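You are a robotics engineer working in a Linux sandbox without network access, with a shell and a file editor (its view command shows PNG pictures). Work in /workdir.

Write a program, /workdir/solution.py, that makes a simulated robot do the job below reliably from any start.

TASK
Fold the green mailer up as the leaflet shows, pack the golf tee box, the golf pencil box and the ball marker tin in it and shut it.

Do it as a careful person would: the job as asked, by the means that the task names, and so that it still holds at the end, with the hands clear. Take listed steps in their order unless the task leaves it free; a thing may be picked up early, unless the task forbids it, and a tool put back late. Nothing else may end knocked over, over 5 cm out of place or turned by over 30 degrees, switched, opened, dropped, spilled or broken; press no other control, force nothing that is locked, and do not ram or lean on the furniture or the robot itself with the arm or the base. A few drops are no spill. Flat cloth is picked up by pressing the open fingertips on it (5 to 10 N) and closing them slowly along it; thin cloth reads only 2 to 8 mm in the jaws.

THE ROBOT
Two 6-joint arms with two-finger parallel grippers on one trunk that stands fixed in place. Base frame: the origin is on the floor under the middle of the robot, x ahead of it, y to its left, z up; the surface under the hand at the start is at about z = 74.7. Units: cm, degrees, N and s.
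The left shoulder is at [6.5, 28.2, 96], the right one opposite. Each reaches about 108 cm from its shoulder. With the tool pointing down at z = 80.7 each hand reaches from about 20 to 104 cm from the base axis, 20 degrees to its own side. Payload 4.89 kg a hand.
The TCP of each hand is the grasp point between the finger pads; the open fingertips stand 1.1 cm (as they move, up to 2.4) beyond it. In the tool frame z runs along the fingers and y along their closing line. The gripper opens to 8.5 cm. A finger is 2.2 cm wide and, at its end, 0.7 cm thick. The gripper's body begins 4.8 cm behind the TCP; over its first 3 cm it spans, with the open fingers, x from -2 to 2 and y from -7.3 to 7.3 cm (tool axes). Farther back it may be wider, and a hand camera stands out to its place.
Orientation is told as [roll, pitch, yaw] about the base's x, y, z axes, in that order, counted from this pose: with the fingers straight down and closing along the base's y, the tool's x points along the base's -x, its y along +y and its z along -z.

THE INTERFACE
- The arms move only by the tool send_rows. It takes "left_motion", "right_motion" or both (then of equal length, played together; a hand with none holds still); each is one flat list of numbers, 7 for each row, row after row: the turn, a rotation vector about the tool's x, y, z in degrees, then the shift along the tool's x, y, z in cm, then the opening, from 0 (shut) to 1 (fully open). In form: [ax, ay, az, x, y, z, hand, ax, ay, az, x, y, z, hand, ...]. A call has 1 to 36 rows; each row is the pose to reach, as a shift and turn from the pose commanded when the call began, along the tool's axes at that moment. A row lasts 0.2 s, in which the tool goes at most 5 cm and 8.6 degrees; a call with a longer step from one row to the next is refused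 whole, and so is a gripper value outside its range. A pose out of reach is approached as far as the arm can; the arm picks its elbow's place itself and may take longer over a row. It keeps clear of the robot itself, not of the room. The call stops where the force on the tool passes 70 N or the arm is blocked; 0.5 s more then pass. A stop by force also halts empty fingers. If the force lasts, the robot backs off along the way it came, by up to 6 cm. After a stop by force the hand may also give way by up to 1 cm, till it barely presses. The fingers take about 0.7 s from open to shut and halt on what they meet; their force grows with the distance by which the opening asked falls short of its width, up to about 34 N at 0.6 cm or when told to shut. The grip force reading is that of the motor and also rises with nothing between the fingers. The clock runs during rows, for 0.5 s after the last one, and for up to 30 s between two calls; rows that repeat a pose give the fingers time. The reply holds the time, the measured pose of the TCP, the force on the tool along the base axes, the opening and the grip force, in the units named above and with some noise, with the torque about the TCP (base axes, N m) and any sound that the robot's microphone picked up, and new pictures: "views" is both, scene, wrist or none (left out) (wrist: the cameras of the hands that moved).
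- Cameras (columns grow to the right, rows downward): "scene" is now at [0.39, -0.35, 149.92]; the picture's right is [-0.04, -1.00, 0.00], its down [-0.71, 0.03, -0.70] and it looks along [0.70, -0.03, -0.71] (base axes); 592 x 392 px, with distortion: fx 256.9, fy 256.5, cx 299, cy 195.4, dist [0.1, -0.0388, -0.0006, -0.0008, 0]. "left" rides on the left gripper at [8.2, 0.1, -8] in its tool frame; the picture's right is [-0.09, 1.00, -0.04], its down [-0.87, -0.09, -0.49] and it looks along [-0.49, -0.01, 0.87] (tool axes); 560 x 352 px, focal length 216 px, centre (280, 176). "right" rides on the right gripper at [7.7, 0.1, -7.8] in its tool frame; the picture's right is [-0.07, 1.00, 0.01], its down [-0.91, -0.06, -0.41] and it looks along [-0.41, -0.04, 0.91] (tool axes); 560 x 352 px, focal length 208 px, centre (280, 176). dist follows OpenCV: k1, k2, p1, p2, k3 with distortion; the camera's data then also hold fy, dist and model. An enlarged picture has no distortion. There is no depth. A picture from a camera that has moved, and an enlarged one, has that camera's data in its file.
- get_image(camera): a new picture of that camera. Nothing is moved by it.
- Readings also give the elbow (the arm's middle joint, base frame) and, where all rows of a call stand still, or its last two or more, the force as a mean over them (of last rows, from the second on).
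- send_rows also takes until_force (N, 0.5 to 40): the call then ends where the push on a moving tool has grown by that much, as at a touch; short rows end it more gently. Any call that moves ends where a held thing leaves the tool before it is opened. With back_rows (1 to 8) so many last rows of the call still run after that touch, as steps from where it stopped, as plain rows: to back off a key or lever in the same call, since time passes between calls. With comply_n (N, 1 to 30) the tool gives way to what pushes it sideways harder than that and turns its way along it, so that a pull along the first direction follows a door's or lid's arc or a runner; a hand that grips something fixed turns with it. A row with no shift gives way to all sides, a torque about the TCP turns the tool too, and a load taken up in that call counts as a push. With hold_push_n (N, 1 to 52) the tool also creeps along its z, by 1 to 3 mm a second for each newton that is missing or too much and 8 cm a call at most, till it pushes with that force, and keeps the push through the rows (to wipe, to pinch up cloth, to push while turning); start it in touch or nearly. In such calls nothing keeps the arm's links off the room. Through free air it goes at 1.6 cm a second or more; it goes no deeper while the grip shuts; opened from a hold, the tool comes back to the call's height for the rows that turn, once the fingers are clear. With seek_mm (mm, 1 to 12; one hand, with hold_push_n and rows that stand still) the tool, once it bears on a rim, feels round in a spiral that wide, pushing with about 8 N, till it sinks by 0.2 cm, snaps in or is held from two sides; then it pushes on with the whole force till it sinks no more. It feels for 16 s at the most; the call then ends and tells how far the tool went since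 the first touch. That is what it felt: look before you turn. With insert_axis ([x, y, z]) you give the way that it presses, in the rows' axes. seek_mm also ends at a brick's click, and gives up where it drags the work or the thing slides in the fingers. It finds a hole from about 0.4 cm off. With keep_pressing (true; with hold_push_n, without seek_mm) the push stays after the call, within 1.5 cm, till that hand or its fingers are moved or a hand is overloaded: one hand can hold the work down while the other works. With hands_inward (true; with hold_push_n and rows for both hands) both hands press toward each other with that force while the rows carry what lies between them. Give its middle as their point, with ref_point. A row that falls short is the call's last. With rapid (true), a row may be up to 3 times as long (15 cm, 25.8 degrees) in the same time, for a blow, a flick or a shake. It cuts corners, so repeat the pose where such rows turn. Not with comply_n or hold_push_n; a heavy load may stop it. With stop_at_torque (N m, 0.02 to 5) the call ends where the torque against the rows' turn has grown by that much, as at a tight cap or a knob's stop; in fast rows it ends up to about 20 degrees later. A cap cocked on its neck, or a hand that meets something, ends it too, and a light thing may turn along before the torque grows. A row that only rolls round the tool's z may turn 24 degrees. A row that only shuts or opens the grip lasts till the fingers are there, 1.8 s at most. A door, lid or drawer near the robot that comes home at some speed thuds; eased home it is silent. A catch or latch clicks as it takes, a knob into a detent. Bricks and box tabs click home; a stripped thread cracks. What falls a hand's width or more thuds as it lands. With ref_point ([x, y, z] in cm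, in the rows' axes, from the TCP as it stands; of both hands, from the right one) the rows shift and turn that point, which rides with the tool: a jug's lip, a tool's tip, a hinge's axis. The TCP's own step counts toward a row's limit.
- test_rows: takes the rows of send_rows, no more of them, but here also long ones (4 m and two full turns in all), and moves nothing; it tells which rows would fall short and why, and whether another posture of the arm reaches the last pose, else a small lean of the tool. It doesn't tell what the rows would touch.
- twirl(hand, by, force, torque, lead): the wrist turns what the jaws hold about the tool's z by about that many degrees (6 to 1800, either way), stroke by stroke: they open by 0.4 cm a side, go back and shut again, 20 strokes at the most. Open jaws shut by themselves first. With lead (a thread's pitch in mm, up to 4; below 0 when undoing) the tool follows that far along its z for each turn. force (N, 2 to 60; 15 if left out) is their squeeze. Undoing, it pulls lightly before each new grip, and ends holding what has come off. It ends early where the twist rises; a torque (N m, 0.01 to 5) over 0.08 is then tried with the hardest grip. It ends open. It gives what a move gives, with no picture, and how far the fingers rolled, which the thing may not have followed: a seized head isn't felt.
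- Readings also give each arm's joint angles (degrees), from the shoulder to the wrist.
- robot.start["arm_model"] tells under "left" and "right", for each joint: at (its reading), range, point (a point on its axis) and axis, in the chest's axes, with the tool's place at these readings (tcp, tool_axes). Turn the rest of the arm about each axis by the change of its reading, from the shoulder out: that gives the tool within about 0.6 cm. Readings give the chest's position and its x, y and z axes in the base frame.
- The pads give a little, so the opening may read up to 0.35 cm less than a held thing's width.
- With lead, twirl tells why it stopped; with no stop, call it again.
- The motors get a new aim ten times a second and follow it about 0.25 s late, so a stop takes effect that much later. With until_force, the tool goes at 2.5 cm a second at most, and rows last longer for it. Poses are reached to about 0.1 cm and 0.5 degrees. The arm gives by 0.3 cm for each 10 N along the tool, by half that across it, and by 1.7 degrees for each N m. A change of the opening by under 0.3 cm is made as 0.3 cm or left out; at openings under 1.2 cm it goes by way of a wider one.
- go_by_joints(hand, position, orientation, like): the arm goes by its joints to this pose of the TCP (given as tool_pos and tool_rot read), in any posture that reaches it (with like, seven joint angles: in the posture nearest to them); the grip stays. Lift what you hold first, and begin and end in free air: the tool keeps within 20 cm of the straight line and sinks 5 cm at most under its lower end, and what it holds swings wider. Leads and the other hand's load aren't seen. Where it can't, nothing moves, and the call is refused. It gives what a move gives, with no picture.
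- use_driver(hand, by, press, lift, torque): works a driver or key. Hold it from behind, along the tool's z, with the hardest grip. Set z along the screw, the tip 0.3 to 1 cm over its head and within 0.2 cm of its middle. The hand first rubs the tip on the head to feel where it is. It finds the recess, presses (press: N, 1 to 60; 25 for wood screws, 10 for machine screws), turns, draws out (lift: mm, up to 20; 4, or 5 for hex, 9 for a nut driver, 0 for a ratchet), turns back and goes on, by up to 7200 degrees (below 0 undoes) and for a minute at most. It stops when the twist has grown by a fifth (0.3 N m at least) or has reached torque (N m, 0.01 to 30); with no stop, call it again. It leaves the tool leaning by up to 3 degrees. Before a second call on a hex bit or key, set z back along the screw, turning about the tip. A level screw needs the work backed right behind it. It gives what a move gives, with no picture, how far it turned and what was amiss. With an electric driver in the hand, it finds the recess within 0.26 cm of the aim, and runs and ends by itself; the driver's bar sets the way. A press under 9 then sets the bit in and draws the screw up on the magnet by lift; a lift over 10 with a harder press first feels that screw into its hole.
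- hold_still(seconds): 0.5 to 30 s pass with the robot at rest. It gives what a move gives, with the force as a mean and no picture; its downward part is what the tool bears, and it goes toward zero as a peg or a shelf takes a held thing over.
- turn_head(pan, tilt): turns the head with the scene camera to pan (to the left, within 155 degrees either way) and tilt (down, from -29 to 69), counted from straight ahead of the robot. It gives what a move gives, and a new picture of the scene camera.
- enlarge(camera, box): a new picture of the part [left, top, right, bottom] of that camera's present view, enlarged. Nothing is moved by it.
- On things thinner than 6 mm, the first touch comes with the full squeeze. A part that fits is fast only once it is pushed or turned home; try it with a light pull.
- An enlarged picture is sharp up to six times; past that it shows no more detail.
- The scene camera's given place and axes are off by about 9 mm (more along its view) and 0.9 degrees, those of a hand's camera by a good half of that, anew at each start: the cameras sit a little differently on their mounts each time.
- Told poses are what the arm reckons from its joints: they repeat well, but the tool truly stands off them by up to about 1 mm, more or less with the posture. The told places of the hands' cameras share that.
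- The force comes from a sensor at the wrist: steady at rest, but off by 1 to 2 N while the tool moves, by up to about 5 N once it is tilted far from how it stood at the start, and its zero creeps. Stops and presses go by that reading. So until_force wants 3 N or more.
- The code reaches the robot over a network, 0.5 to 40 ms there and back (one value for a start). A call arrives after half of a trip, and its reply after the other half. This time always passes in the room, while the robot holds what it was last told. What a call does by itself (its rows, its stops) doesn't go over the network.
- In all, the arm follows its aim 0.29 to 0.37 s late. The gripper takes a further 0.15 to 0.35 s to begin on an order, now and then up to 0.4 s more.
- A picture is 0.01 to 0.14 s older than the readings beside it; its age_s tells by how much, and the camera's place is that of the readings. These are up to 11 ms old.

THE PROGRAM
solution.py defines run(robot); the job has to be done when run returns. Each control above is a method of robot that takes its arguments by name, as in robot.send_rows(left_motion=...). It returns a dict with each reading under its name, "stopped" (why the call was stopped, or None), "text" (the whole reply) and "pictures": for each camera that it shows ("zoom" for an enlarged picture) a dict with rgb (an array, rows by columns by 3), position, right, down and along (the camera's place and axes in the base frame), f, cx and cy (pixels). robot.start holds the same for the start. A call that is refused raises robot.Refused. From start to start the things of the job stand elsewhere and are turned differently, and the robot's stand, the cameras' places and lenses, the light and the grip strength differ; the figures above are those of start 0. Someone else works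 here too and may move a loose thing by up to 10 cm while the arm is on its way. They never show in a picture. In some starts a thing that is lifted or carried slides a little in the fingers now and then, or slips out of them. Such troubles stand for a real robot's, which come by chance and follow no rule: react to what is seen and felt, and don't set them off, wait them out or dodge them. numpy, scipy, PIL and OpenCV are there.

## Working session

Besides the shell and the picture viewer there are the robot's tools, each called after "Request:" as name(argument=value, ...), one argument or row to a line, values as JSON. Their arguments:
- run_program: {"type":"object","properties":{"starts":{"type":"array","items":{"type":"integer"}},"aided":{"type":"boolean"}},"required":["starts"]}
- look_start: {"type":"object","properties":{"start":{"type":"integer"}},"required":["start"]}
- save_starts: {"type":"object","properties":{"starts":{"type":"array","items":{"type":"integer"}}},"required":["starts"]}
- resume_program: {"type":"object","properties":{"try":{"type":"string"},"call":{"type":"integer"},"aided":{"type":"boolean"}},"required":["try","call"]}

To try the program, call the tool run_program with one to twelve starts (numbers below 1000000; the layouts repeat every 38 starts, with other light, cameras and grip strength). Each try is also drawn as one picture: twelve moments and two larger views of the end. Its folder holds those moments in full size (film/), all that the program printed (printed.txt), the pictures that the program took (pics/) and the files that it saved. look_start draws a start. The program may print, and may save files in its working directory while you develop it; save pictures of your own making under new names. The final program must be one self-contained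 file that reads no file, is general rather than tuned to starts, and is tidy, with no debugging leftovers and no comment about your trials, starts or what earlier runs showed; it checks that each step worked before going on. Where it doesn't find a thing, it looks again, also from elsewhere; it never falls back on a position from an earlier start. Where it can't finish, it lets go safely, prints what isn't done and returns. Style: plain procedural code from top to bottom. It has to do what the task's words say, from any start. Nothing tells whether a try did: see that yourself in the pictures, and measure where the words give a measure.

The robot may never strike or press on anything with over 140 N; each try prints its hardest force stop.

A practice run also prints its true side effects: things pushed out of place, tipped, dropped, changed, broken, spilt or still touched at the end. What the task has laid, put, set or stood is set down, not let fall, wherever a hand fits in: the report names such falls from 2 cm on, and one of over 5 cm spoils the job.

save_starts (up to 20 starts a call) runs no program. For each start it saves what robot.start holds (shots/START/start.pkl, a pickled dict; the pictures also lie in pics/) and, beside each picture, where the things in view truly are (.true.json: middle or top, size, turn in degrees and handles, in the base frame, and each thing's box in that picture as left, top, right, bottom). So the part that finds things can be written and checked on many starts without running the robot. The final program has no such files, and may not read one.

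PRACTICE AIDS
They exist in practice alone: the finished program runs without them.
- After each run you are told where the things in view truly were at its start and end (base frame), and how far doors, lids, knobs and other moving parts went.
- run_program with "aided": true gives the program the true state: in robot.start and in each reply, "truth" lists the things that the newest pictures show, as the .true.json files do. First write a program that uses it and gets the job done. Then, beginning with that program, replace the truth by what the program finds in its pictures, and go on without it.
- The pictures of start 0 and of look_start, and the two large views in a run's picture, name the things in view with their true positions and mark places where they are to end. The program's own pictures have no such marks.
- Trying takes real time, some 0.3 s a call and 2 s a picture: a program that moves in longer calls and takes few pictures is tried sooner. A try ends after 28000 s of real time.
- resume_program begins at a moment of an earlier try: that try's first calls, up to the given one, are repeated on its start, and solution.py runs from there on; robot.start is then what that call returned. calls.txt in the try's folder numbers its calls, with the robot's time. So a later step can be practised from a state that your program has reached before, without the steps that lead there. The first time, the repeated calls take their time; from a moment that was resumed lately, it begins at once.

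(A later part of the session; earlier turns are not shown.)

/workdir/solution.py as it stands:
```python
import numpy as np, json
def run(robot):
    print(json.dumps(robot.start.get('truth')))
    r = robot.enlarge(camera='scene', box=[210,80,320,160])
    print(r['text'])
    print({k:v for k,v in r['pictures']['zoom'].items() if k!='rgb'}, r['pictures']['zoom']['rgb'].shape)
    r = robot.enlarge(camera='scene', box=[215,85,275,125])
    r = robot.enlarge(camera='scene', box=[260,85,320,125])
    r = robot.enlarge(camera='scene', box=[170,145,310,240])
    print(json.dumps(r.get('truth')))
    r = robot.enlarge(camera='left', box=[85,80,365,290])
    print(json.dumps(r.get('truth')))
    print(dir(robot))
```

View /workdir/runs/002_start0/pics/001_zoom.png

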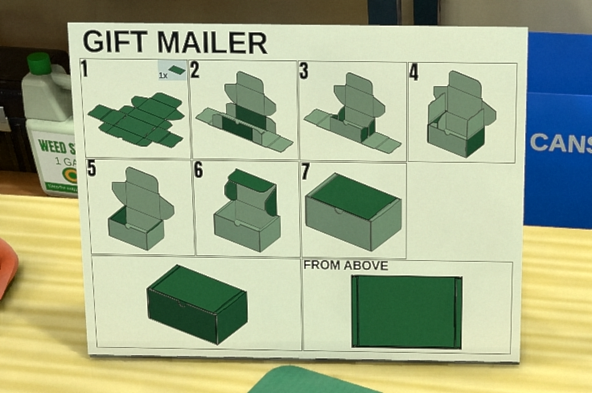

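View /workdir/runs/002_start0/pics/005_zoom.png

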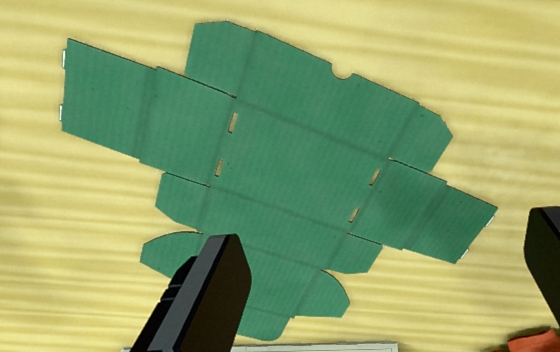

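View /workdir/runs/002_start0/pics/004_zoom.png

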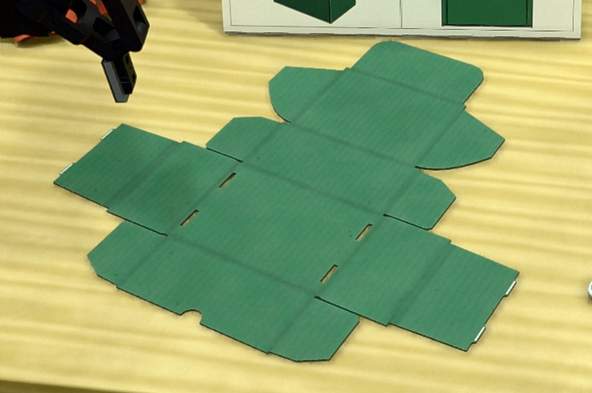

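View /workdir/runs/002_start0/film.png

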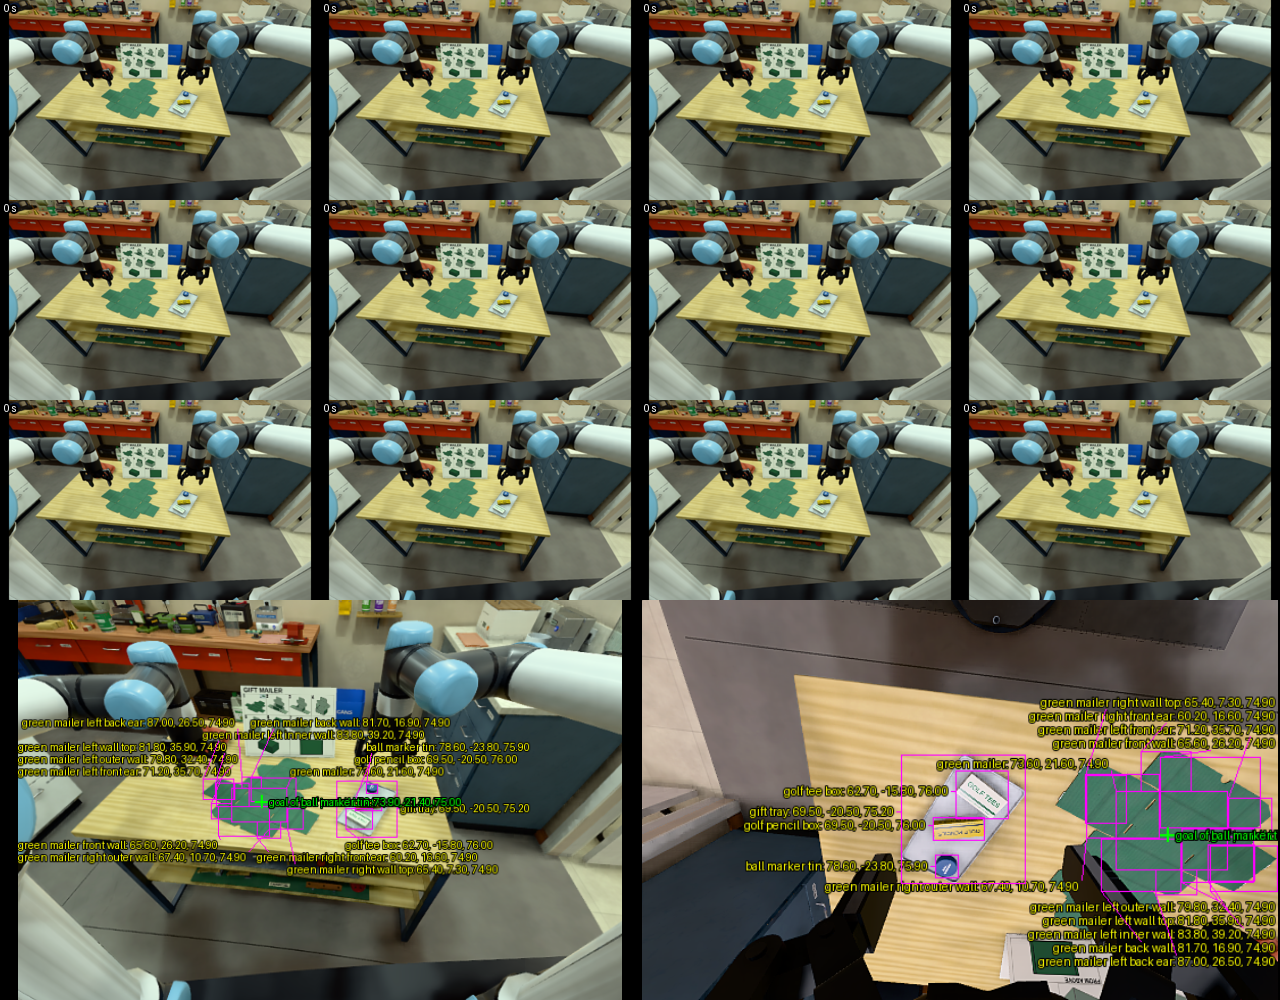

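```bash
cd /workdir && cat > stats.py <<'EOF'
import json, pickle, numpy as np, glob
np.set_printoptions(precision=2, suppress=True, linewidth=200)
names=set()
for s in range(20):
    T={}
    for c in ['scene','left','right']:
        for t in json.load(open(f'shots/{s}/pics/000_{c}.true.json'))['things']:
            T[t['name']]=t
    names|=set(T)
    d=pickle.load(open(f'shots/{s}/start.pkl','rb'))
    m=T['green mailer']
    print(s, 'M',m['centre'],m['size'],m['yaw'], 'in',T.get('green mailer inside',{}).get('size'),'tray',T['gift tray']['centre'],T['gift tray']['size'],T['gift tray']['yaw'], 'L',d['left_tool_pos'],'R',d['right_tool_pos'], d['head pan, tilt'], d['pictures']['scene']['f'])
    print('     ', [(n[5:8],T[n]['centre'],T[n]['size'],T[n]['yaw']) for n in ['golf tee box','golf pencil box','ball marker tin']])
print(names)
rows={}
for s in range(20):
    T={}
    for c in ['scene','left','right']:
        for t in json.load(open(f'shots/{s}/pics/000_{c}.true.json'))['things']:
            T[t['name']]=t
    m=T['green mailer']; a=np.radians(m['yaw']); R=np.array([[np.cos(a),-np.sin(a),0],[np.sin(a),np.cos(a),0],[0,0,1]]); c=np.array(m['centre'])
    for n,t in T.items():
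        if 'pivot' in t:
            rows.setdefault(n,[]).append(np.r_[s,m['size'][:2],((np.array(t['centre'])-c)@R)[:2],((np.array(t['pivot'])-c)@R), ((np.array(t['handles'][0])-c)@R)[:2] if 'handles' in t else [0,0]])
for n,r in rows.items():
    r=np.array(r); print(n,len(r), r.mean(0)[1:], r.std(0)[1:])
EOF
python3 stats.py
```

```text
0 M [73.6, 21.6, 74.9] [17.6, 11.3, 0.3] -120.0 in [13.2, 8.6] tray [69.5, -20.5, 75.2] [13.9, 26.1, 0.9] -125.0 L [60.63, 30.55, 103.0] R [53.2, -17.62, 107.54] [-2.2, 45.5] 256.9
      [('tee', [62.7, -15.8, 76.0], [8.5, 4.6, 1.7], 47.0), ('pen', [69.5, -20.5, 76.0], [9.6, 3.5, 1.7], -88.0), ('mar', [78.6, -23.8, 75.9], [4.7, 4.7, 1.6], 150.0)]
1 M [36.1, 13.9, 76.1] [17.6, 11.3, 0.3] -72.0 in [13.2, 8.6] tray [43.3, -25.3, 76.5] [15.9, 27.7, 1.0] 177.0 L [58.26, 20.49, 103.8] R [61.18, -41.74, 105.11] [-7.8, 61.6] 245.9
      [('tee', [41.9, -16.2, 77.4], [9.2, 4.9, 1.9], 19.0), ('pen', [43.0, -23.9, 77.1], [9.1, 3.3, 1.5], 21.0), ('mar', [44.3, -32.2, 77.2], [5.0, 5.0, 1.6], 31.0)]
2 M [65.8, 23.6, 75.0] [17.6, 11.3, 0.3] -84.0 in [13.2, 8.6] tray [75.8, -16.1, 75.4] [16.0, 24.7, 1.0] 3.0 L [52.99, 29.0, 99.73] R [66.04, -16.93, 103.6] [6.9, 46.8] 244.5
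      [('tee', [74.0, -23.8, 76.2], [8.0, 4.3, 1.9], 24.0), ('pen', [77.2, -15.3, 76.0], [9.5, 3.4, 1.5], -10.0), ('mar', [74.9, -9.3, 76.2], [4.8, 4.8, 1.8], 42.0)]
3 M [68.5, 24.7, 75.0] [17.6, 11.3, 0.3] -97.0 in [13.2, 8.6] tray [76.1, -14.0, 75.3] [15.6, 27.4, 1.1] 154.0 L [53.07, 32.67, 103.35] R [52.5, -19.58, 100.36] [4.4, 36.6] 272.3
      [('tee', [79.7, -7.0, 76.1], [8.3, 4.4, 1.7], -139.0), ('pen', [76.2, -15.9, 76.0], [10.0, 3.6, 1.6], 129.0), ('mar', [72.1, -23.9, 76.1], [5.3, 5.3, 1.6], 177.0)]
4 M [68.3, 25.2, 75.4] [17.6, 11.3, 0.3] -108.0 in [13.2, 8.6] tray [77.8, -16.8, 75.7] [15.8, 24.4, 1.0] -4.0 L [54.59, 25.18, 106.0] R [56.83, -20.6, 102.96] [3.2, 46.0] 300.4
      [('tee', [79.4, -24.4, 76.5], [8.9, 4.8, 1.8], 180.0), ('pen', [79.3, -16.7, 76.4], [9.0, 3.3, 1.5], 152.0), ('mar', [76.5, -9.2, 76.5], [5.1, 5.1, 1.7], 99.0)]
5 M [37.5, 24.6, 75.3] [17.6, 11.3, 0.3] -101.0 in [13.2, 8.6] tray [45.0, -12.9, 75.6] [15.3, 25.5, 1.0] -166.0 L [54.87, 27.31, 108.63] R [54.83, -11.46, 105.99] [13.6, 59.1] 273.2
      [('tee', [42.1, -5.9, 76.5], [8.3, 4.5, 1.9], -168.0), ('pen', [46.1, -12.0, 76.3], [9.4, 3.4, 1.6], -3.0), ('mar', [47.6, -19.4, 76.3], [5.2, 5.2, 1.6], -160.0)]
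6 M [76.7, 17.2, 75.5] [17.6, 11.3, 0.3] -76.0 in [13.2, 8.6] tray [54.2, -18.2, 75.8] [14.0, 26.9, 1.0] -146.0 L [53.84, 25.49, 108.0] R [52.96, -18.32, 108.16] [0.0, 49.4] 217.3
      [('tee', [49.8, -11.9, 76.6], [8.1, 4.3, 1.8], -72.0), ('pen', [55.3, -17.2, 76.6], [9.2, 3.3, 1.7], -148.0), ('mar', [58.0, -22.2, 76.5], [4.7, 4.7, 1.6], 0.0)]
7 M [77.6, 24.3, 75.6] [17.6, 11.3, 0.3] -129.0 in [13.2, 8.6] tray [71.4, -19.1, 76.0] [14.8, 25.5, 1.0] -178.0 L [52.16, 20.54, 101.15] R [66.0, -27.3, 108.7] [0.9, 41.1] 313.2
      [('tee', [72.1, -11.7, 76.8], [8.0, 4.3, 1.8], 165.0), ('pen', [69.7, -18.7, 76.7], [8.8, 3.2, 1.7], -174.0), ('mar', [69.8, -25.0, 76.7], [5.0, 5.0, 1.7], -151.0)]
8 M [75.4, 25.1, 75.0] [17.6, 11.3, 0.3] -49.0 in [13.2, 8.6] tray [85.3, -20.3, 75.3] [14.2, 25.8, 0.9] 129.0 L [50.53, 24.16, 106.41] R [63.14, -26.24, 103.97] [16.6, 36.3] 221.0
      [('tee', [92.3, -16.5, 76.1], [9.1, 4.9, 1.7], -59.0), ('pen', [84.0, -20.3, 76.1], [9.4, 3.4, 1.6], -33.0), ('mar', [79.1, -27.2, 76.1], [5.0, 5.0, 1.7], -70.0)]
9 M [38.0, 20.6, 74.5] [17.6, 11.3, 0.3] -105.0 in [13.2, 8.6] tray [43.7, -16.1, 74.8] [15.2, 27.4, 1.0] 105.0 L [50.46, 24.36, 105.13] R [53.8, -15.79, 102.5] [-1.5, 59.2] 275.3
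      [('tee', [53.9, -13.8, 75.6], [8.5, 4.6, 1.8], -68.0), ('pen', [44.9, -14.6, 75.5], [9.4, 3.4, 1.5], -138.0), ('mar', [34.6, -20.0, 75.5], [5.0, 5.0, 1.6], -8.0)]
10 M [41.3, 24.4, 75.2] [17.6, 11.3, 0.3] -98.0 in [13.2, 8.6] tray [56.9, -5.6, 75.5] [14.8, 26.2, 1.0] -13.0 L [58.83, 45.66, 106.1] R [55.66, -6.57, 102.03] [1.6, 57.7] 244.2
      [('tee', [56.5, -13.4, 76.3], [8.6, 4.6, 1.7], -178.0), ('pen', [56.9, -5.6, 76.2], [8.8, 3.2, 1.6], -41.0), ('mar', [56.8, 2.9, 76.2], [4.9, 4.9, 1.6], 1.0)]
11 M [69.2, 27.1, 75.1] [17.6, 11.3, 0.3] -82.0 in [13.2, 8.6] tray [81.3, -19.4, 75.5] [14.1, 27.0, 1.0] 2.0 L [66.91, 38.99, 100.87] R [66.58, -24.05, 99.47] [-2.5, 47.3] 236.4
      [('tee', [80.2, -27.5, 76.3], [9.0, 4.8, 1.9], 27.0), ('pen', [79.7, -18.8, 76.2], [9.7, 3.5, 1.6], 172.0), ('mar', [79.6, -11.4, 76.2], [5.3, 5.3, 1.6], 140.0)]Traceback (most recent call last):
  File "/workdir/stats.py", line 12, in <module>
    print(s, 'M',m['centre'],m['size'],m['yaw'], 'in',T.get('green mailer inside',{}).get('size'),'tray',T['gift tray']['centre'],T['gift tray']['size'],T['gift tray']['yaw'], 'L',d['left_tool_pos'],'R',d['right_tool_pos'], d['head pan, tilt'], d['pictures']['scene']['f'])
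                                                                                                         ~^^^^^^^^^^^^^
KeyError: 'gift tray'
```

View /workdir/runs/002_start0/pics/002_zoom.png

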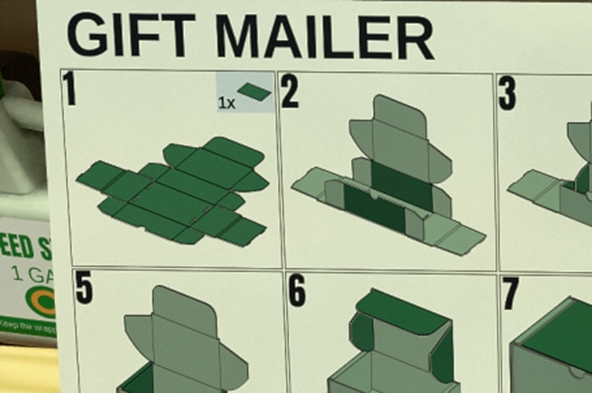

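```bash
cd /workdir && cat > stats.py <<'EOF'
import json, pickle, numpy as np, glob
np.set_printoptions(precision=2, suppress=True, linewidth=200)
rows={}
for s in range(20):
    T={}
    for c in ['scene','left','right']:
        for t in json.load(open(f'shots/{s}/pics/000_{c}.true.json'))['things']:
            T[t['name']]=t
    m=T['green mailer']; a=np.radians(m['yaw']); R=np.array([[np.cos(a),-np.sin(a),0],[np.sin(a),np.cos(a),0],[0,0,1]]); c=np.array(m['centre'])
    if s>=12: print(s, m['centre'], m['yaw'], T.get('gift tray',{}).get('centre'), [(n[5:8],T[n]['centre'],T[n]['size']) for n in ['golf tee box','golf pencil box','ball marker tin']])
    for n,t in T.items():
        if 'pivot' in t:
            rows.setdefault(n,[]).append(np.r_[s,m['size'][:2],((np.array(t['centre'])-c)@R)[:2],((np.array(t['pivot'])-c)@R), ((np.array(t['handles'][0])-c)@R)[:2] if 'handles' in t else [0,0]])
for n,r in rows.items():
    r=np.array(r); print(n,len(r), r.mean(0)[1:], r.std(0)[1:])
EOF
python3 stats.py; python3 -c "import scipy, cv2, PIL, numpy; print(scipy.__version__, cv2.__version__, numpy.__version__)"; python3 -c "import matplotlib" ; which gcc g++ cc clang
```

```text
12 [71.9, 23.5, 75.1] -118.0 None [('tee', [86.0, -24.7, 76.4], [8.0, 4.3, 1.9]), ('pen', [84.3, -16.8, 76.2], [9.8, 3.6, 1.7]), ('mar', [82.5, -9.6, 76.2], [4.8, 4.8, 1.6])]
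13 [54.8, 29.8, 75.5] -137.0 [47.2, -17.2, 75.9] [('tee', [38.6, -12.4, 76.6], [9.0, 4.8, 1.8]), ('pen', [45.5, -15.5, 76.5], [9.7, 3.5, 1.6]), ('mar', [56.2, -18.7, 76.6], [5.0, 5.0, 1.6])]
14 [52.6, 21.2, 75.3] -159.0 [51.7, -22.8, 75.6] [('tee', [59.0, -26.0, 76.5], [8.4, 4.5, 1.8]), ('pen', [50.2, -24.1, 76.3], [8.9, 3.2, 1.5]), ('mar', [46.8, -17.5, 76.4], [5.1, 5.1, 1.6])]
15 [82.2, 27.2, 74.6] -171.0 [68.9, -21.0, 75.0] [('tee', [75.9, -16.6, 75.8], [9.1, 4.9, 1.9]), ('pen', [67.8, -21.8, 75.7], [10.0, 3.6, 1.7]), ('mar', [59.4, -22.3, 75.7], [5.3, 5.3, 1.8])]
16 [75.5, 27.6, 74.8] -74.0 [67.4, -18.5, 75.2] [('tee', [68.7, -9.7, 76.0], [9.1, 4.9, 1.9]), ('pen', [68.4, -18.9, 75.9], [9.3, 3.4, 1.6]), ('mar', [65.7, -28.8, 75.9], [4.7, 4.7, 1.7])]
17 [70.6, 16.7, 76.1] -150.0 [51.7, -9.3, 76.5] [('tee', [60.1, -6.1, 77.3], [8.9, 4.8, 1.8]), ('pen', [53.3, -9.9, 77.1], [10.0, 3.6, 1.5]), ('mar', [46.0, -12.6, 77.2], [5.3, 5.3, 1.8])]
18 [48.9, 22.9, 75.2] -129.0 [54.5, -17.5, 75.5] [('tee', [46.6, -13.6, 76.4], [9.0, 4.8, 1.9]), ('pen', [53.5, -20.1, 76.3], [8.7, 3.2, 1.7]), ('mar', [61.7, -18.4, 76.2], [4.9, 4.9, 1.6])]
19 [48.4, 21.2, 75.0] -79.0 [44.7, -16.5, 75.3] [('tee', [37.2, -18.0, 76.1], [8.9, 4.7, 1.8]), ('pen', [45.7, -16.9, 76.0], [9.4, 3.4, 1.6]), ('mar', [51.8, -15.5, 76.1], [4.9, 4.9, 1.8])]
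green mailer front wall 15 [17.6  11.3   0.01 -9.28  0.02 -5.67  0.    0.    0.  ] [0.   0.   0.07 0.04 0.05 0.04 0.   0.   0.  ]
green mailer left front ear 14 [ 17.6   11.3  -10.99  -9.22  -8.47  -9.41   0.   -12.91  -8.83] [0.   0.   0.07 0.05 0.05 0.04 0.   0.06 0.06]
green mailer right front ear 13 [17.6  11.3  11.03 -9.15  8.51 -9.37  0.   12.95 -8.78] [0.   0.   0.06 0.08 0.06 0.06 0.   0.07 0.07]
green mailer left outer wall 19 [ 17.6   11.3  -12.5   -0.01  -8.83  -0.01   0.     0.     0.  ] [0.   0.   0.04 0.07 0.04 0.05 0.   0.   0.  ]
green mailer right outer wall 13 [17.6  11.3  12.51  0.    8.83  0.    0.    0.    0.  ] [0.   0.   0.05 0.09 0.04 0.06 0.   0.   0.  ]
green mailer left wall top 16 [ 17.6   11.3  -16.49  -0.04 -16.12  -0.03   0.     0.     0.  ] [0.   0.   0.03 0.1  0.05 0.09 0.   0.   0.  ]
green mailer right wall top 8 [17.6  11.3  16.51  0.03 16.15  0.01  0.    0.    0.  ] [0.   0.   0.03 0.09 0.03 0.11 0.   0.   0.  ]
green mailer left inner wall 14 [ 17.6   11.3  -20.4   -0.   -16.8   -0.03   0.   -23.24  -0.02] [0.   0.   0.04 0.11 0.04 0.09 0.   0.04 0.11]
green mailer back wall 16 [17.6  11.3  -0.01  9.32 -0.01  5.66  0.    0.    0.  ] [0.   0.   0.06 0.05 0.04 0.04 0.   0.   0.  ]
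green mailer left back ear 14 [ 17.6   11.3  -11.02   9.13  -8.49   9.37   0.   -12.94   8.78] [0.   0.   0.06 0.08 0.05 0.07 0.   0.06 0.08]
green mailer tuck flap 5 [17.6  11.3   0.13 27.18  0.13 23.91  0.    0.17 29.72] [0.   0.   0.08 0.03 0.04 0.05 0.   0.06 0.05]
green mailer lid 10 [17.6  11.3   0.01 18.44  0.02 12.93  0.    0.    0.  ] [0.   0.   0.1  0.03 0.07 0.04 0.   0.   0.  ]
green mailer right lid wing 9 [17.6  11.3  10.46 18.36  7.72 18.25  0.   13.34 19.42] [0.   0.   0.1  0.05 0.1  0.04 0.   0.11 0.08]
green mailer left lid wing 9 [ 17.6   11.3  -10.4   18.39  -7.69  18.27   0.   -13.29  19.45] [0.   0.   0.09 0.08 0.11 0.07 0.   0.11 0.08]
green mailer right back ear 10 [17.6  11.3  11.04  9.15  8.53  9.37  0.   12.95  8.76] [0.   0.   0.06 0.07 0.05 0.06 0.   0.06 0.09]
green mailer right inner wall 9 [17.6  11.3  20.41  0.02 16.82  0.    0.   23.24  0.03] [0.   0.   0.03 0.12 0.04 0.1  0.   0.03 0.14]
1.16.1 4.12.0 2.3.5Traceback (most recent call last):
  File "<string>", line 1, in <module>
    import matplotlib
ModuleNotFoundError: No module named 'matplotlib'
which: no gcc in (/usr/local/sbin:/usr/local/bin:/usr/sbin:/usr/bin:/sbin:/bin)
which: no g++ in (/usr/local/sbin:/usr/local/bin:/usr/sbin:/usr/bin:/sbin:/bin)
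which: no cc in (/usr/local/sbin:/usr/local/bin:/usr/sbin:/usr/bin:/sbin:/bin)
which: no clang in (/usr/local/sbin:/usr/local/bin:/usr/sbin:/usr/bin:/sbin:/bin)
```

```bash
mkdir -p /workdir/dev && cd /workdir/dev && cat > lib0.py <<'EOF'
import numpy as np, json, cv2
from scipy.spatial.transform import Rotation as Rot, Slerp
np.set_printoptions(precision=2, suppress=True, linewidth=200)
DOWN = np.diag([-1.0, 1.0, -1.0])
HANDS = ('left', 'right')
S = {}

def rv(v): return Rot.from_rotvec(np.radians(np.asarray(v, float))).as_matrix()
def rz(a): return rv([0, 0, a])
def tip_len(w): return 1.1 + np.sqrt(5.715**2 - (w/2 - 0.544)**2) - 4.35

def measured(h, r=None):
    r = r or S['last']
    return np.array(r[h+'_tool_pos']), Rot.from_euler('xyz', r[h+'_tool_rot'], degrees=True).as_matrix() @ DOWN

def init(robot):
    S['robot'] = robot; S['last'] = robot.start; S['T'] = {}
    for h in HANDS:
        p, R = measured(h)
        S[h] = (p, R, min(8.5, max(0, robot.start[h+'_grip_width'])))
    note(robot.start)

def note(r):
    for t in r.get('truth') or []:
        S['T'][t['name'].replace('green mailer ', '')] = t
    S['fresh'] = [t['name'].replace('green mailer ', '') for t in r.get('truth') or []]

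def box_from_truth():
    m = S['T']['green mailer']; c = np.array(m['centre'])
    S['B'] = rz(m['yaw']); S['O'] = np.array([c[0], c[1], m['foot_top_z'][0]])

def short(n): return ''.join(w[0] for w in n.split()).upper()
def show(tag=''):
    r = S['last']; B = S['B']; O = S['O']
    s = '%s t=%.0f' % (tag, r['time'])
    for h in HANDS:
        p, R = measured(h); w = r[h+'_grip_width']
        s += ' %s%s w%.2f F%s' % (h[0].upper(), (p + R[:, 2]*tip_len(w) - O) @ B, w, np.round(np.array(r[h+'_contact_force']) @ B, 1))
    m = S['T'].get('green mailer')
    if m: s += ' M%s %.0f t%s' % (np.round((np.array(m['centre']) - O) @ B, 1), m['yaw'], m['tilt'])
    s += ' ' + ' '.join('%s=%.0f' % (short(n), S['T'][n]['now']) for n in S['fresh'] if abs(S['T'][n].get('now', 0)) > 0.5)
    if r.get('stopped'): s += ' STOP:' + str(r['stopped'])[:60]
    for l in r['text'].split('\n'):
        if 'sound' in l or 'short' in l or 'hear' in l: s += ' |' + l[:150]
    print(' '.join(s.split()))

def ori(close_az, lean_az=0, lean=0):
    """box frame; tool y along azimuth close_az; the wrist leans toward azimuth lean_az"""
    a = np.radians(lean_az)
    return rv(lean*np.array([-np.sin(a), np.cos(a), 0])) @ rz(close_az - 90) @ DOWN

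def P(tip, R, w, off=(0, 0, 0)):
    Rw = S['B'] @ R
    return (S['O'] + S['B'] @ np.asarray(tip, float) - Rw @ (np.array([0, 0, tip_len(w)]) + off), Rw, w)

def move(left=None, right=None, step=3.0, turn=8.0, **kw):
    paths = {h: ([p] if isinstance(p, tuple) else list(p)) for h, p in (('left', left), ('right', right)) if p is not None}
    n = max(len(p) for p in paths.values())
    dense = {h: [] for h in paths}
    prev = {h: S[h] for h in paths}
    for i in range(n):
        nxt = {h: p[min(i, len(p)-1)] for h, p in paths.items()}
        k = 1; dr = {}
        for h in paths:
            dr[h] = Rot.from_matrix(prev[h][1].T @ nxt[h][1]).as_rotvec(degrees=True)
            k = max(k, int(np.ceil(np.linalg.norm(nxt[h][0]-prev[h][0])/step - 1e-6)), int(np.ceil(np.linalg.norm(dr[h])/turn - 1e-6)))
        for h in paths:
            for j in range(1, k+1):
                f = j/k
                dense[h].append((prev[h][0]*(1-f)+nxt[h][0]*f, prev[h][1] @ rv(dr[h]*f), nxt[h][2]))
        prev = nxt
    total = len(next(iter(dense.values())))
    for a in range(0, total, 36):
        args = {}
        for h in paths:
            p0, R0, _ = S[h]; rows = []
            for p, R, w in dense[h][a:a+36]:
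                rows += list(Rot.from_matrix(R0.T @ R).as_rotvec(degrees=True)) + list(R0.T @ (p-p0)) + [min(1, max(0, w/8.5))]
            args[h+'_motion'] = [float(x) for x in rows]
        r = S['robot'].send_rows(**args, **kw)
        S['last'] = r; note(r)
        for h in paths:
            S[h] = dense[h][a:a+36][-1]
            if r['stopped'] or 'hold_push_n' in kw or 'comply_n' in kw or np.linalg.norm(measured(h)[0]-S[h][0]) > 1.5:
                S[h] = (*measured(h), S[h][2])
        if r['stopped']: break
    return r

def wait(t):
    r = S['robot'].hold_still(seconds=t); S['last'] = r; note(r); return r

def project(cam, X):
    d = np.asarray(X) - cam['position']; z = d @ cam['along']
    x, y = d @ cam['right']/z, d @ cam['down']/z
    if 'dist' in cam:
        k = cam['dist']; r2 = x*x+y*y; g = 1+k[0]*r2+k[1]*r2*r2
        x, y = x*g, y*g
    return np.array([cam['cx']+cam['f']*x, cam['cy']+cam.get('fy', cam['f'])*y]), z

def snap(at=(0, 0, 3), half=18, cam='scene'):
    if cam != 'scene' or 'scam' not in S:
        c = S['robot'].get_image(camera=cam)['pictures'][cam]
        if cam == 'scene': S['scam'] = c
    else: c = S['scam']
    (x, y), z = project(c, S['O'] + S['B'] @ np.asarray(at, float)); d = half*c['f']/z
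    H, W = c['rgb'].shape[:2]
    r = S['robot'].enlarge(camera=cam, box=[int(max(0, x-d)), int(max(0, y-d*.66)), int(min(W, x+d)), int(min(H, y+d*.66))]); note(r)
    return r['pictures']['zoom']
EOF
cat > e1.py <<'EOF'
def run(robot):
    init(robot); box_from_truth(); show('start')
    # gripper portraits
    cam = robot.start['pictures']['scene']
    for w in (0, 8.5):
      for roll in (0, 90):
        if w and roll: continue
        p = np.array([45., 15., 100.]); a = p-cam['position']; a /= np.linalg.norm(a)
        y = np.cross([0,0,1], a); y /= np.linalg.norm(y); x = -a; z = np.cross(x, y)
        R = np.c_[x, y, z] @ rz(roll)
        move(left=(p, R, w)); show('portrait')
        snap((p - 4*z - S['O']) @ S['B'], 14)
    Rh = ori(90, 0, 35)
    Rl = ori(90, -90, 0)
    move(right=P([3, 0, 8], Rh, 0), left=P([-4, -15, 8], Rl, 0)); show('above')
    move(right=P([3, 0, 1.5], Rh, 0), left=P([-4, -15, 1.2], Rl, 0)); show('above')
    r = move(right=P([3, 0, -0.5], Rh, 0), step=0.2, until_force=8); show('hold'); print(r['text'])
    r = move(left=P([-4, -15, -0.5], Rl, 0), step=0.1, until_force=3); show('table')
    p, R = measured('left'); z0 = ((p + R[:, 2]*tip_len(0) - S['O']) @ S['B'])[2]
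    move(left=P([-4, -14.3, z0+0.08], Rl, 0), step=0.3); show('near')
    move(left=P([-4, -13, z0+0.08], Rl, 0), step=0.1, until_force=3); show('edge')
    p, R = measured('left'); v0 = ((p + R[:, 2]*tip_len(0) - S['O']) @ S['B'])[1]
    snap((0,-6,0))
    for a in (5, 10, 20, 30, 45):
        t = np.radians(a)
        move(left=P([-4, v0+0.05+7.3*(1-np.cos(t)), z0+0.08+7.3*np.sin(t)], Rl, 0), step=0.3); show('a%d' % a)
    snap((0,-6,0)); show()
    for v, z in ((-10, 4.5), (-8, 4.5), (-6.5, 5)):
        move(left=P([-4, v, z], Rl, 0), step=0.5); show('push')
    snap((0,-6,0)); show()
    move(left=P([-4, -14, 6], Rl, 0), step=1); show('rel')
    wait(5); show('rel')
    snap((0,-6,0)); show()
EOF
cat > mk.sh <<'EOF'
#!/bin/bash
cd /workdir/dev; cat "$@" > ../solution.py; python3 -m py_compile ../solution.py
EOF
cat > sheet.py <<'EOF'
import sys, glob, os
from PIL import Image, ImageDraw
run = sorted(glob.glob('/workdir/runs/%s*' % (sys.argv[1] if len(sys.argv) > 1 and sys.argv[1] != '-' else '')))[-1]
pat = sys.argv[2] if len(sys.argv) > 2 else 'pics/*zoom.png'
fs = sorted(glob.glob(run+'/'+pat))
if len(sys.argv) > 3: fs = eval('fs[%s]' % sys.argv[3]) if ':' in sys.argv[3] else [fs[int(i)] for i in sys.argv[3].split(',')]
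w = int(sys.argv[4]) if len(sys.argv) > 4 else 520
h = int(w*0.66); nc = min(len(fs), 3 if w > 420 else 4)
if len(fs) == 4: nc = 2
W = Image.new('RGB', (nc*w, ((len(fs)+nc-1)//nc)*h))
for i, f in enumerate(fs):
    im = Image.open(f).convert('RGB'); im.thumbnail((w, h), Image.LANCZOS); ImageDraw.Draw(im).text((3, 3), os.path.basename(f), fill=(255, 0, 255))
    W.paste(im, ((i % nc)*w, (i//nc)*h))
W.save('/workdir/pics/s.png'); print(run, len(fs))
EOF
chmod +x mk.sh; ./mk.sh lib0.py e1.py
```

```text
(no output)
```

Request:
run_program(
  starts=[19],
  aided=true,
)

```text
start 19: the program ran to its end; ended at 44 s after 27 calls; force stops 0; side effects: gift is still touched; picture: runs/003_start19/film.png
truly, at the start (base frame, cm): green mailer middle [48.4, 21.2, 75.0], turned -79.0 degrees; golf tee box middle [37.2, -18.0, 76.1], turned 96.0 degrees; green mailer inside top [48.8, 21.3, 75.1], turned -79.0 degrees; golf pencil box middle [45.7, -16.9, 76.0], turned 79.0 degrees; ball marker tin middle [51.8, -15.5, 76.1], turned 168.0 degrees; green mailer back wall middle [57.6, 23.0, 75.0], turned to -0.0 degrees (shut 90.0, open 0.0); green mailer lid middle [66.5, 24.7, 75.0], turned to -0.0 degrees (shut 90.0, open 0.0); green mailer left back ear middle [55.3, 33.8, 75.0], turned to 0.0 degrees (shut 90.0, open 0.0); green mailer left lid wing middle [64.5, 34.9, 75.0], turned to 0.0 degrees (shut 90.0, open 0.0); gift tray middle [44.7, -16.5, 75.3], turned -69.0 degrees; green mailer tuck flap middle [75.1, 26.4, 75.0], turned to -0.0 degrees (shut 90.0, open 0.0); green mailer left outer wall middle [46.1, 33.5, 75.0], turned to -0.0 degrees (shut 90.0, open 0.0); green mailer right lid wing middle [68.4, 14.5, 75.0], turned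 to 0.0 degrees (shut 90.0, open 0.0); green mailer right back ear middle [59.5, 12.1, 75.0], turned to 0.0 degrees (shut 90.0, open 0.0); green mailer left wall top middle [45.3, 37.4, 75.0], turned to 0.0 degrees (shut 90.0, open 0.0); green mailer left inner wall middle [44.6, 41.3, 75.0], turned to 0.0 degrees (shut 90.0, open 0.0)
truly, at the end (base frame, cm): green mailer middle [48.4, 21.2, 75.0], turned -79.0 degrees; golf tee box middle [37.2, -18.0, 76.1], turned 96.0 degrees; green mailer inside top [48.8, 21.3, 75.1], turned -79.0 degrees; golf pencil box middle [45.7, -16.9, 76.0], turned 79.0 degrees; ball marker tin middle [51.8, -15.5, 76.1], turned 168.0 degrees; green mailer right outer wall middle [50.8, 9.0, 75.0], turned to -0.0 degrees (shut 90.0, open 0.0); green mailer front wall middle [39.3, 19.5, 75.0], turned to -0.0 degrees (shut 90.0, open 0.0); green mailer back wall middle [57.6, 23.0, 75.0], turned to -0.0 degrees (shut 90.0, open 0.0); green mailer right front ear middle [41.5, 8.7, 75.0], turned to 0.0 degrees (shut 90.0, open 0.0); green mailer right back ear middle [59.5, 12.1, 75.0], turned to 0.0 degrees (shut 90.0, open 0.0); green mailer left front ear middle [37.4, 30.3, 75.0], turned to 0.0 degrees (shut 90.0, open 0.0); green mailer right wall top middle [51.5, 5.1, 75.0], turned to -0.0 degrees (shut 90.0, open 0.0); green mailer right inner wall middle [52.3, 1.2, 75.0], turned to 0.0 degrees (shut 90.0, open 0.0); green mailer left outer wall middle [46.1, 33.5, 75.0], turned to -0.0 degrees (shut 90.0, open 0.0); green mailer left back ear middle [55.4, 33.8, 75.0], turned to 0.0 degrees (shut 90.0, open 0.0); green mailer lid middle [66.6, 24.7, 75.0], turned to 0.0 degrees (shut 90.0, open 0.0)
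truly, parts that move: green mailer back wall turns from 90 (shut) to 0 (open) degrees: -0 at the start, -0 to -0 on the way, -0 at the end; green mailer lid turns from 90 (shut) to 0 (open) degrees: -0 at the start, -0 to -0 on the way, 0 at the end; green mailer left back ear turns from 90 (shut) to 0 (open) degrees: 0 at the start, 0 to 0 on the way, 0 at the end; green mailer left lid wing turns from 90 (shut) to 0 (open) degrees: 0 at the start, 0 to 0 on the way, 0 at the end; green mailer tuck flap turns from 90 (shut) to 0 (open) degrees: -0 at the start, -0 to -0 on the way, -0 at the end; green mailer left outer wall turns from 90 (shut) to 0 (open) degrees: -0 at the start, -0 to -0 on the way, -0 at the end; green mailer right lid wing turns from 90 (shut) to 0 (open) degrees: 0 at the start, 0 to 0 on the way, 0 at the end; green mailer right back ear turns from 90 (shut) to 0 (open) degrees: 0 at the start, 0 to 0 on the way, 0 at the end
ight_torque: [-0.42, -0.07, -0.02]
right_grip_width: 0.0
right_grasp_force: 10.5
right_joint angles: [32.7, 44.3, 0.0, 98.5, 157.2, 57.9, 115.8]
right_elbow: [30.6, -25.41, 126.39]
right joints allow a turn about the tool's z of: [60.0, -290.0]
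chest position: [0.01, 0.01, 96.0]
chest axes: [[1.0, 0.0, 0.0], [0.0, 1.0, 0.0], [0.0, 0.0, 1.0]]
head pan, tilt: [9.9, 58.0]
stopped in row 7 (right hand): the force on the tool changed by as much as was asked; the commanded pose now lies on the row's line, as far along as the tool got
table t=20 L[ -4.05 -15.04 -0.01] w0.00 F[0. 0.1 0.7] R[ 3. -0.08 0.96] w0.00 F[-3.8 -0.2 1.2] M[0. 0. 0.2] -79 t0 STOP:stopped in row 15 (left hand): the force on the tool changed
near t=21 L[ -4. -14.32 0.08] w0.00 F[ 0. -0.5 0.2] R[ 3. -0.08 0.96] w0.00 F[-3.6 0.1 1.1] M[0. 0. 0.2] -79 t0
edge t=24 L[ -3.97 -13.43 0.19] w0.00 F[-0.5 0.5 2.5] R[ 3.01 -0.07 0.96] w0.00 F[-3.1 0.7 1.2] M[0. 0. 0.2] -79 t0 STOP:stopped in row 11 (left hand): the force on the tool changed
a5 t=25 L[ -4.04 -13.48 0.55] w0.00 F[-0.1 -0.4 -0.3] R[ 3.01 -0.07 0.96] w0.00 F[-3.4 -0.2 0.9] M[0. 0. 0.2] -79 t0
a10 t=26 L[ -4.05 -13.37 1.19] w0.00 F[ 0.2 -0.1 0.1] R[ 3.01 -0.07 0.96] w0.00 F[-3.2 0.3 1.2] M[0. 0. 0.2] -79 t0
a20 t=28 L[ -4.03 -13.02 2.41] w0.00 F[ 0.4 -0.3 0. ] R[ 3.01 -0.07 0.96] w0.00 F[-3.3 0.1 1.2] M[0. 0. 0.2] -79 t0
a30 t=30 L[ -4.02 -12.52 3.58] w0.00 F[ 0. -0.3 0. ] R[ 3.01 -0.07 0.96] w0.00 F[-3.5 -0. 1.4] M[0. 0. 0.2] -79 t0
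a45 t=32 L[ -4.03 -11.32 5.08] w0.00 F[ 0.5 -0.7 0.1] R[ 3.01 -0.07 0.96] w0.00 F[-3.6 0.4 1.4] M[0. 0. 0.2] -79 t0
t=32 L[ -4.03 -11.32 5.08] w0.00 F[ 0.5 -0.7 0.1] R[ 3.01 -0.07 0.96] w0.00 F[-3.6 0.4 1.4] M[0. 0. 0.2] -79 t0
push t=33 L[ -3.97 -10.12 4.38] w0.00 F[ 0.1 -0.5 0.5] R[ 3.01 -0.07 0.96] w0.00 F[-3.3 0.1 1. ] M[0. 0. 0.2] -79 t0
push t=35 L[-4.01 -8.09 4.35] w0.00 F[ 0.2 -0.6 0.5] R[ 3.01 -0.07 0.96] w0.00 F[-3.6 -0.1 1.2] M[0. 0. 0.2] -79 t0
push t=36 L[-3.94 -6.63 4.89] w0.00 F[ 0. -0.3 0.2] R[ 3.01 -0.07 0.96] w0.00 F[-3.7 -0.5 0.8] M[0. 0. 0.2] -79 t0
t=36 L[-3.94 -6.63 4.89] w0.00 F[ 0. -0.3 0.2] R[ 3.01 -0.07 0.96] w0.00 F[-3.7 -0.5 0.8] M[0. 0. 0.2] -79 t0
rel t=38 L[ -4.04 -14.09 5.82] w0.00 F[-0.2 0.2 0.1] R[ 3.01 -0.07 0.96] w0.00 F[-3.6 -0. 1.1] M[0. 0. 0.2] -79 t0
rel t=44 L[ -4.03 -14.08 5.83] w0.00 F[-0.4 0.5 0.3] R[ 3.01 -0.07 0.96] w0.00 F[-3.5 0.5 0.8] M[0. 0. 0.2] -79 t0
t=44 L[ -4.03 -14.08 5.83] w0.00 F[-0.4 0.5 0.3] R[ 3.01 -0.07 0.96] w0.00 F[-3.5 0.5 0.8] M[0. 0. 0.2] -79 t0
```

```bash
cd /workdir; python3 dev/sheet.py; cat $(ls -d runs/* | tail -1)/printed.txt | head -32
```

```text
/workdir/runs/003_start19 7
start t=0 L[-4.61 13.3 31.96] w8.51 F[0. 0. 0.] R[51.14 9.3 24.36] w8.51 F[0. 0. 0.] M[0. 0. 0.2] -79 t0
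portrait t=2 L[ 5.55 -6.25 23.5 ] w0.00 F[0.5 0.7 0.5] R[51.14 9.3 24.35] w8.51 F[0.4 0.4 0.4] M[0. 0. 0.2] -79 t0
portrait t=6 L[ 5.53 -6.25 23.51] w0.00 F[0.6 0.6 0.5] R[51.14 9.29 24.36] w8.51 F[0.5 0.2 0.3] M[0. 0. 0.2] -79 t0
portrait t=9 L[ 5.47 -5.29 24.46] w8.51 F[0.3 0.1 0.5] R[51.15 9.3 24.35] w8.51 F[ 0.2 0.1 -0.1] M[0. 0. 0.2] -79 t0
above t=13 L[ -4.1 -15.04 8.01] w0.00 F[0.5 0. 0.3] R[ 2.99 -0.09 8.03] w0.00 F[-3.3 -0.1 0.5] M[0. 0. 0.2] -79 t0
above t=14 L[ -4.02 -15.05 1.23] w0.00 F[0.2 0.1 0.7] R[ 2.97 -0.06 1.49] w0.00 F[-3.7 -0.1 0.3] M[0. 0. 0.2] -79 t0
hold t=16 L[ -4.02 -15.07 1.23] w0.00 F[-0.1 -0.1 0.7] R[ 3. -0.07 0.96] w0.00 F[-4. 0.5 1.6] M[0. 0. 0.2] -79 t0 STOP:stopped in row 7 (right hand): the force on the tool changed
time: 16.1
left_tool_pos: [32.84, 22.27, 78.47]
left_tool_rot: [-0.1, 0.1, -78.8]
left_contact_force: [-0.1, 0.1, 0.7]
left_torque: [0.0, -0.02, 0.0]
left_grip_width: 0.0
left_grasp_force: 16.7
left_joint angles: [12.6, 5.6, 0.0, 149.6, 155.2, 90.1, -66.2]
left_elbow: [9.9, 40.39, 138.29]
right_tool_pos: [49.17, 16.88, 77.76]
right_tool_rot: [0.0, 34.8, -78.9]
right_contact_force: [-0.3, 4.0, 1.6]
right_torque: [-0.42, -0.07, -0.02]
right_grip_width: 0.0
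right_grasp_force: 10.5
right_joint angles: [32.7, 44.3, 0.0, 98.5, 157.2, 57.9, 115.8]
right_elbow: [30.6, -25.41, 126.39]
right joints allow a turn about the tool's z of: [60.0, -290.0]
chest position: [0.01, 0.01, 96.0]
chest axes: [[1.0, 0.0, 0.0], [0.0, 1.0, 0.0], [0.0, 0.0, 1.0]]
head pan, tilt: [9.9, 58.0]
stopped in row 7 (right hand): the force on the tool changed by as much as was asked; the commanded pose now lies on the row's line, as far along as the tool got
table t=20 L[ -4.05 -15.04 -0.01] w0.00 F[0. 0.1 0.7] R[ 3. -0.08 0.96] w0.00 F[-3.8 -0.2 1.2] M[0. 0. 0.2] -79 t0 STOP:stopped in row 15 (left hand): the force on the tool changed
near t=21 L[ -4. -14.32 0.08] w0.00 F[ 0. -0.5 0.2] R[ 3. -0.08 0.96] w0.00 F[-3.6 0.1 1.1] M[0. 0. 0.2] -79 t0
edge t=24 L[ -3.97 -13.43 0.19] w0.00 F[-0.5 0.5 2.5] R[ 3.01 -0.07 0.96] w0.00 F[-3.1 0.7 1.2] M[0. 0. 0.2] -79 t0 STOP:stopped in row 11 (left hand): the force on the tool changed
```

View /workdir/pics/s.png

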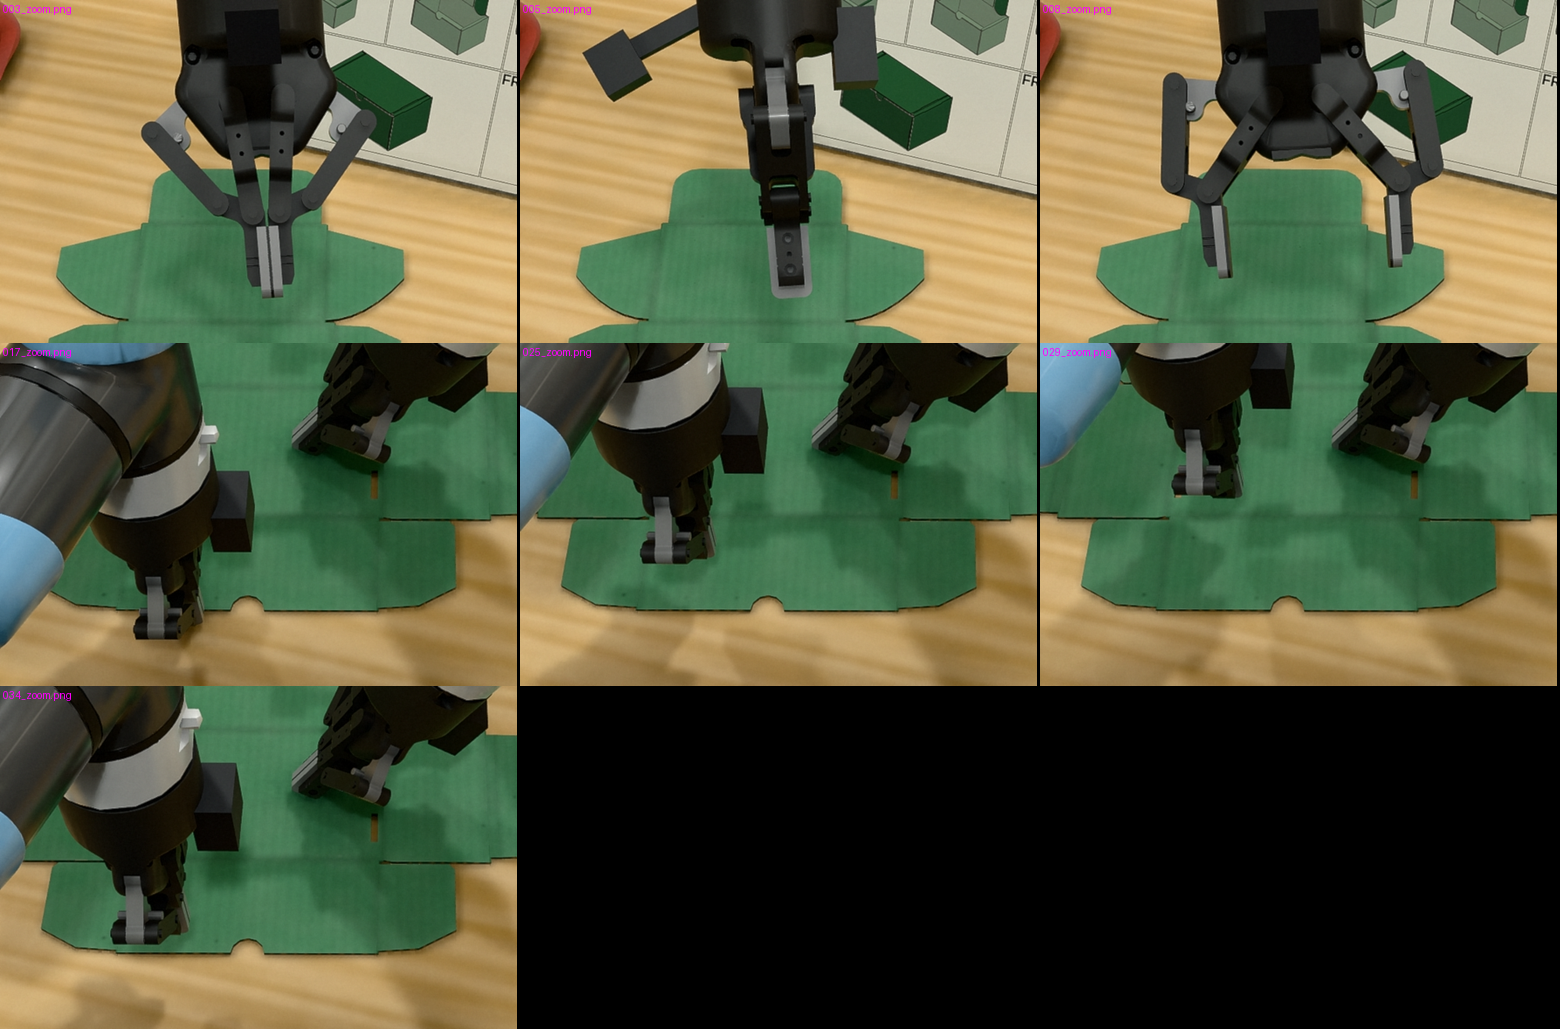

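```bash
cd /workdir/dev && cat >> lib0.py <<'EOF'

def print(*a):
    with open('log.txt', 'a') as f: f.write(' '.join(str(x) for x in a) + '\n')

def tip_now(h, off=(0, 0, 0)):
    p, R = measured(h)
    return (p + R @ (np.array([0, 0, tip_len(S[h][2])]) + off) - S['O']) @ S['B']
EOF
cat > e2.py <<'EOF'
def run(robot):
    init(robot); box_from_truth(); show('start')
    Rh = ori(-90, 0, 35) if 0 else ori(90, 0, 35)
    w = 6; off = np.array([0, -w/2, 0])
    Rl = ori(90, -90, 6)
    move(right=P([4, 0, 8], Rh, 0), left=P([-4, -14, 8], Rl, w, off))
    move(right=P([4, 0, 1.5], Rh, 0), left=P([-4, -14, 0.8], Rl, w, off))
    r = move(right=P([4, 0, -0.5], Rh, 0), step=0.2, until_force=5); show('hold')
    move(right=P(tip_now('right') - [0, 0, 0.4], Rh, 0), step=0.2); show('hold')
    r = move(left=P([-4, -14, -0.5], Rl, w, off), step=0.1, until_force=3); show('table')
    z0 = tip_now('left', off)[2]; print('z0', z0)
    move(left=P([-4, -13.4, z0+0.03], Rl, w, off), step=0.3); show('near')
    move(left=P([-4, -12.5, z0+0.03], Rl, w, off), step=0.05, until_force=3); show('edge'); print(tip_now('left', off))
    v0 = tip_now('left', off)[1]
    snap((0,-6,0))
    for a in (0, 2, 5, 10, 20, 30, 45):
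        t = np.radians(a)
        move(left=P([-4, -5.65 + (v0+0.1+5.65)*np.cos(t), z0+0.03-(v0+0.1+5.65)*np.sin(t)], ori(90, -90, 6), w, off), step=0.3); show('a%d' % a); print(tip_now('left', off))
    snap((0,-6,0)); show()
    move(left=P([-4, -14, 5], Rl, w, off), step=0.5); show('rel')
    wait(3); show('rel')
    snap((0,-6,0)); show()
EOF
./mk.sh lib0.py e2.py; cat > last.sh <<'EOF'
#!/bin/bash
cd /workdir; d=$(ls -d runs/* | tail -1); echo $d; cat $d/log.txt; tail -8 $d/printed.txt
EOF
chmod +x last.sh
```

```text
(no output)
```

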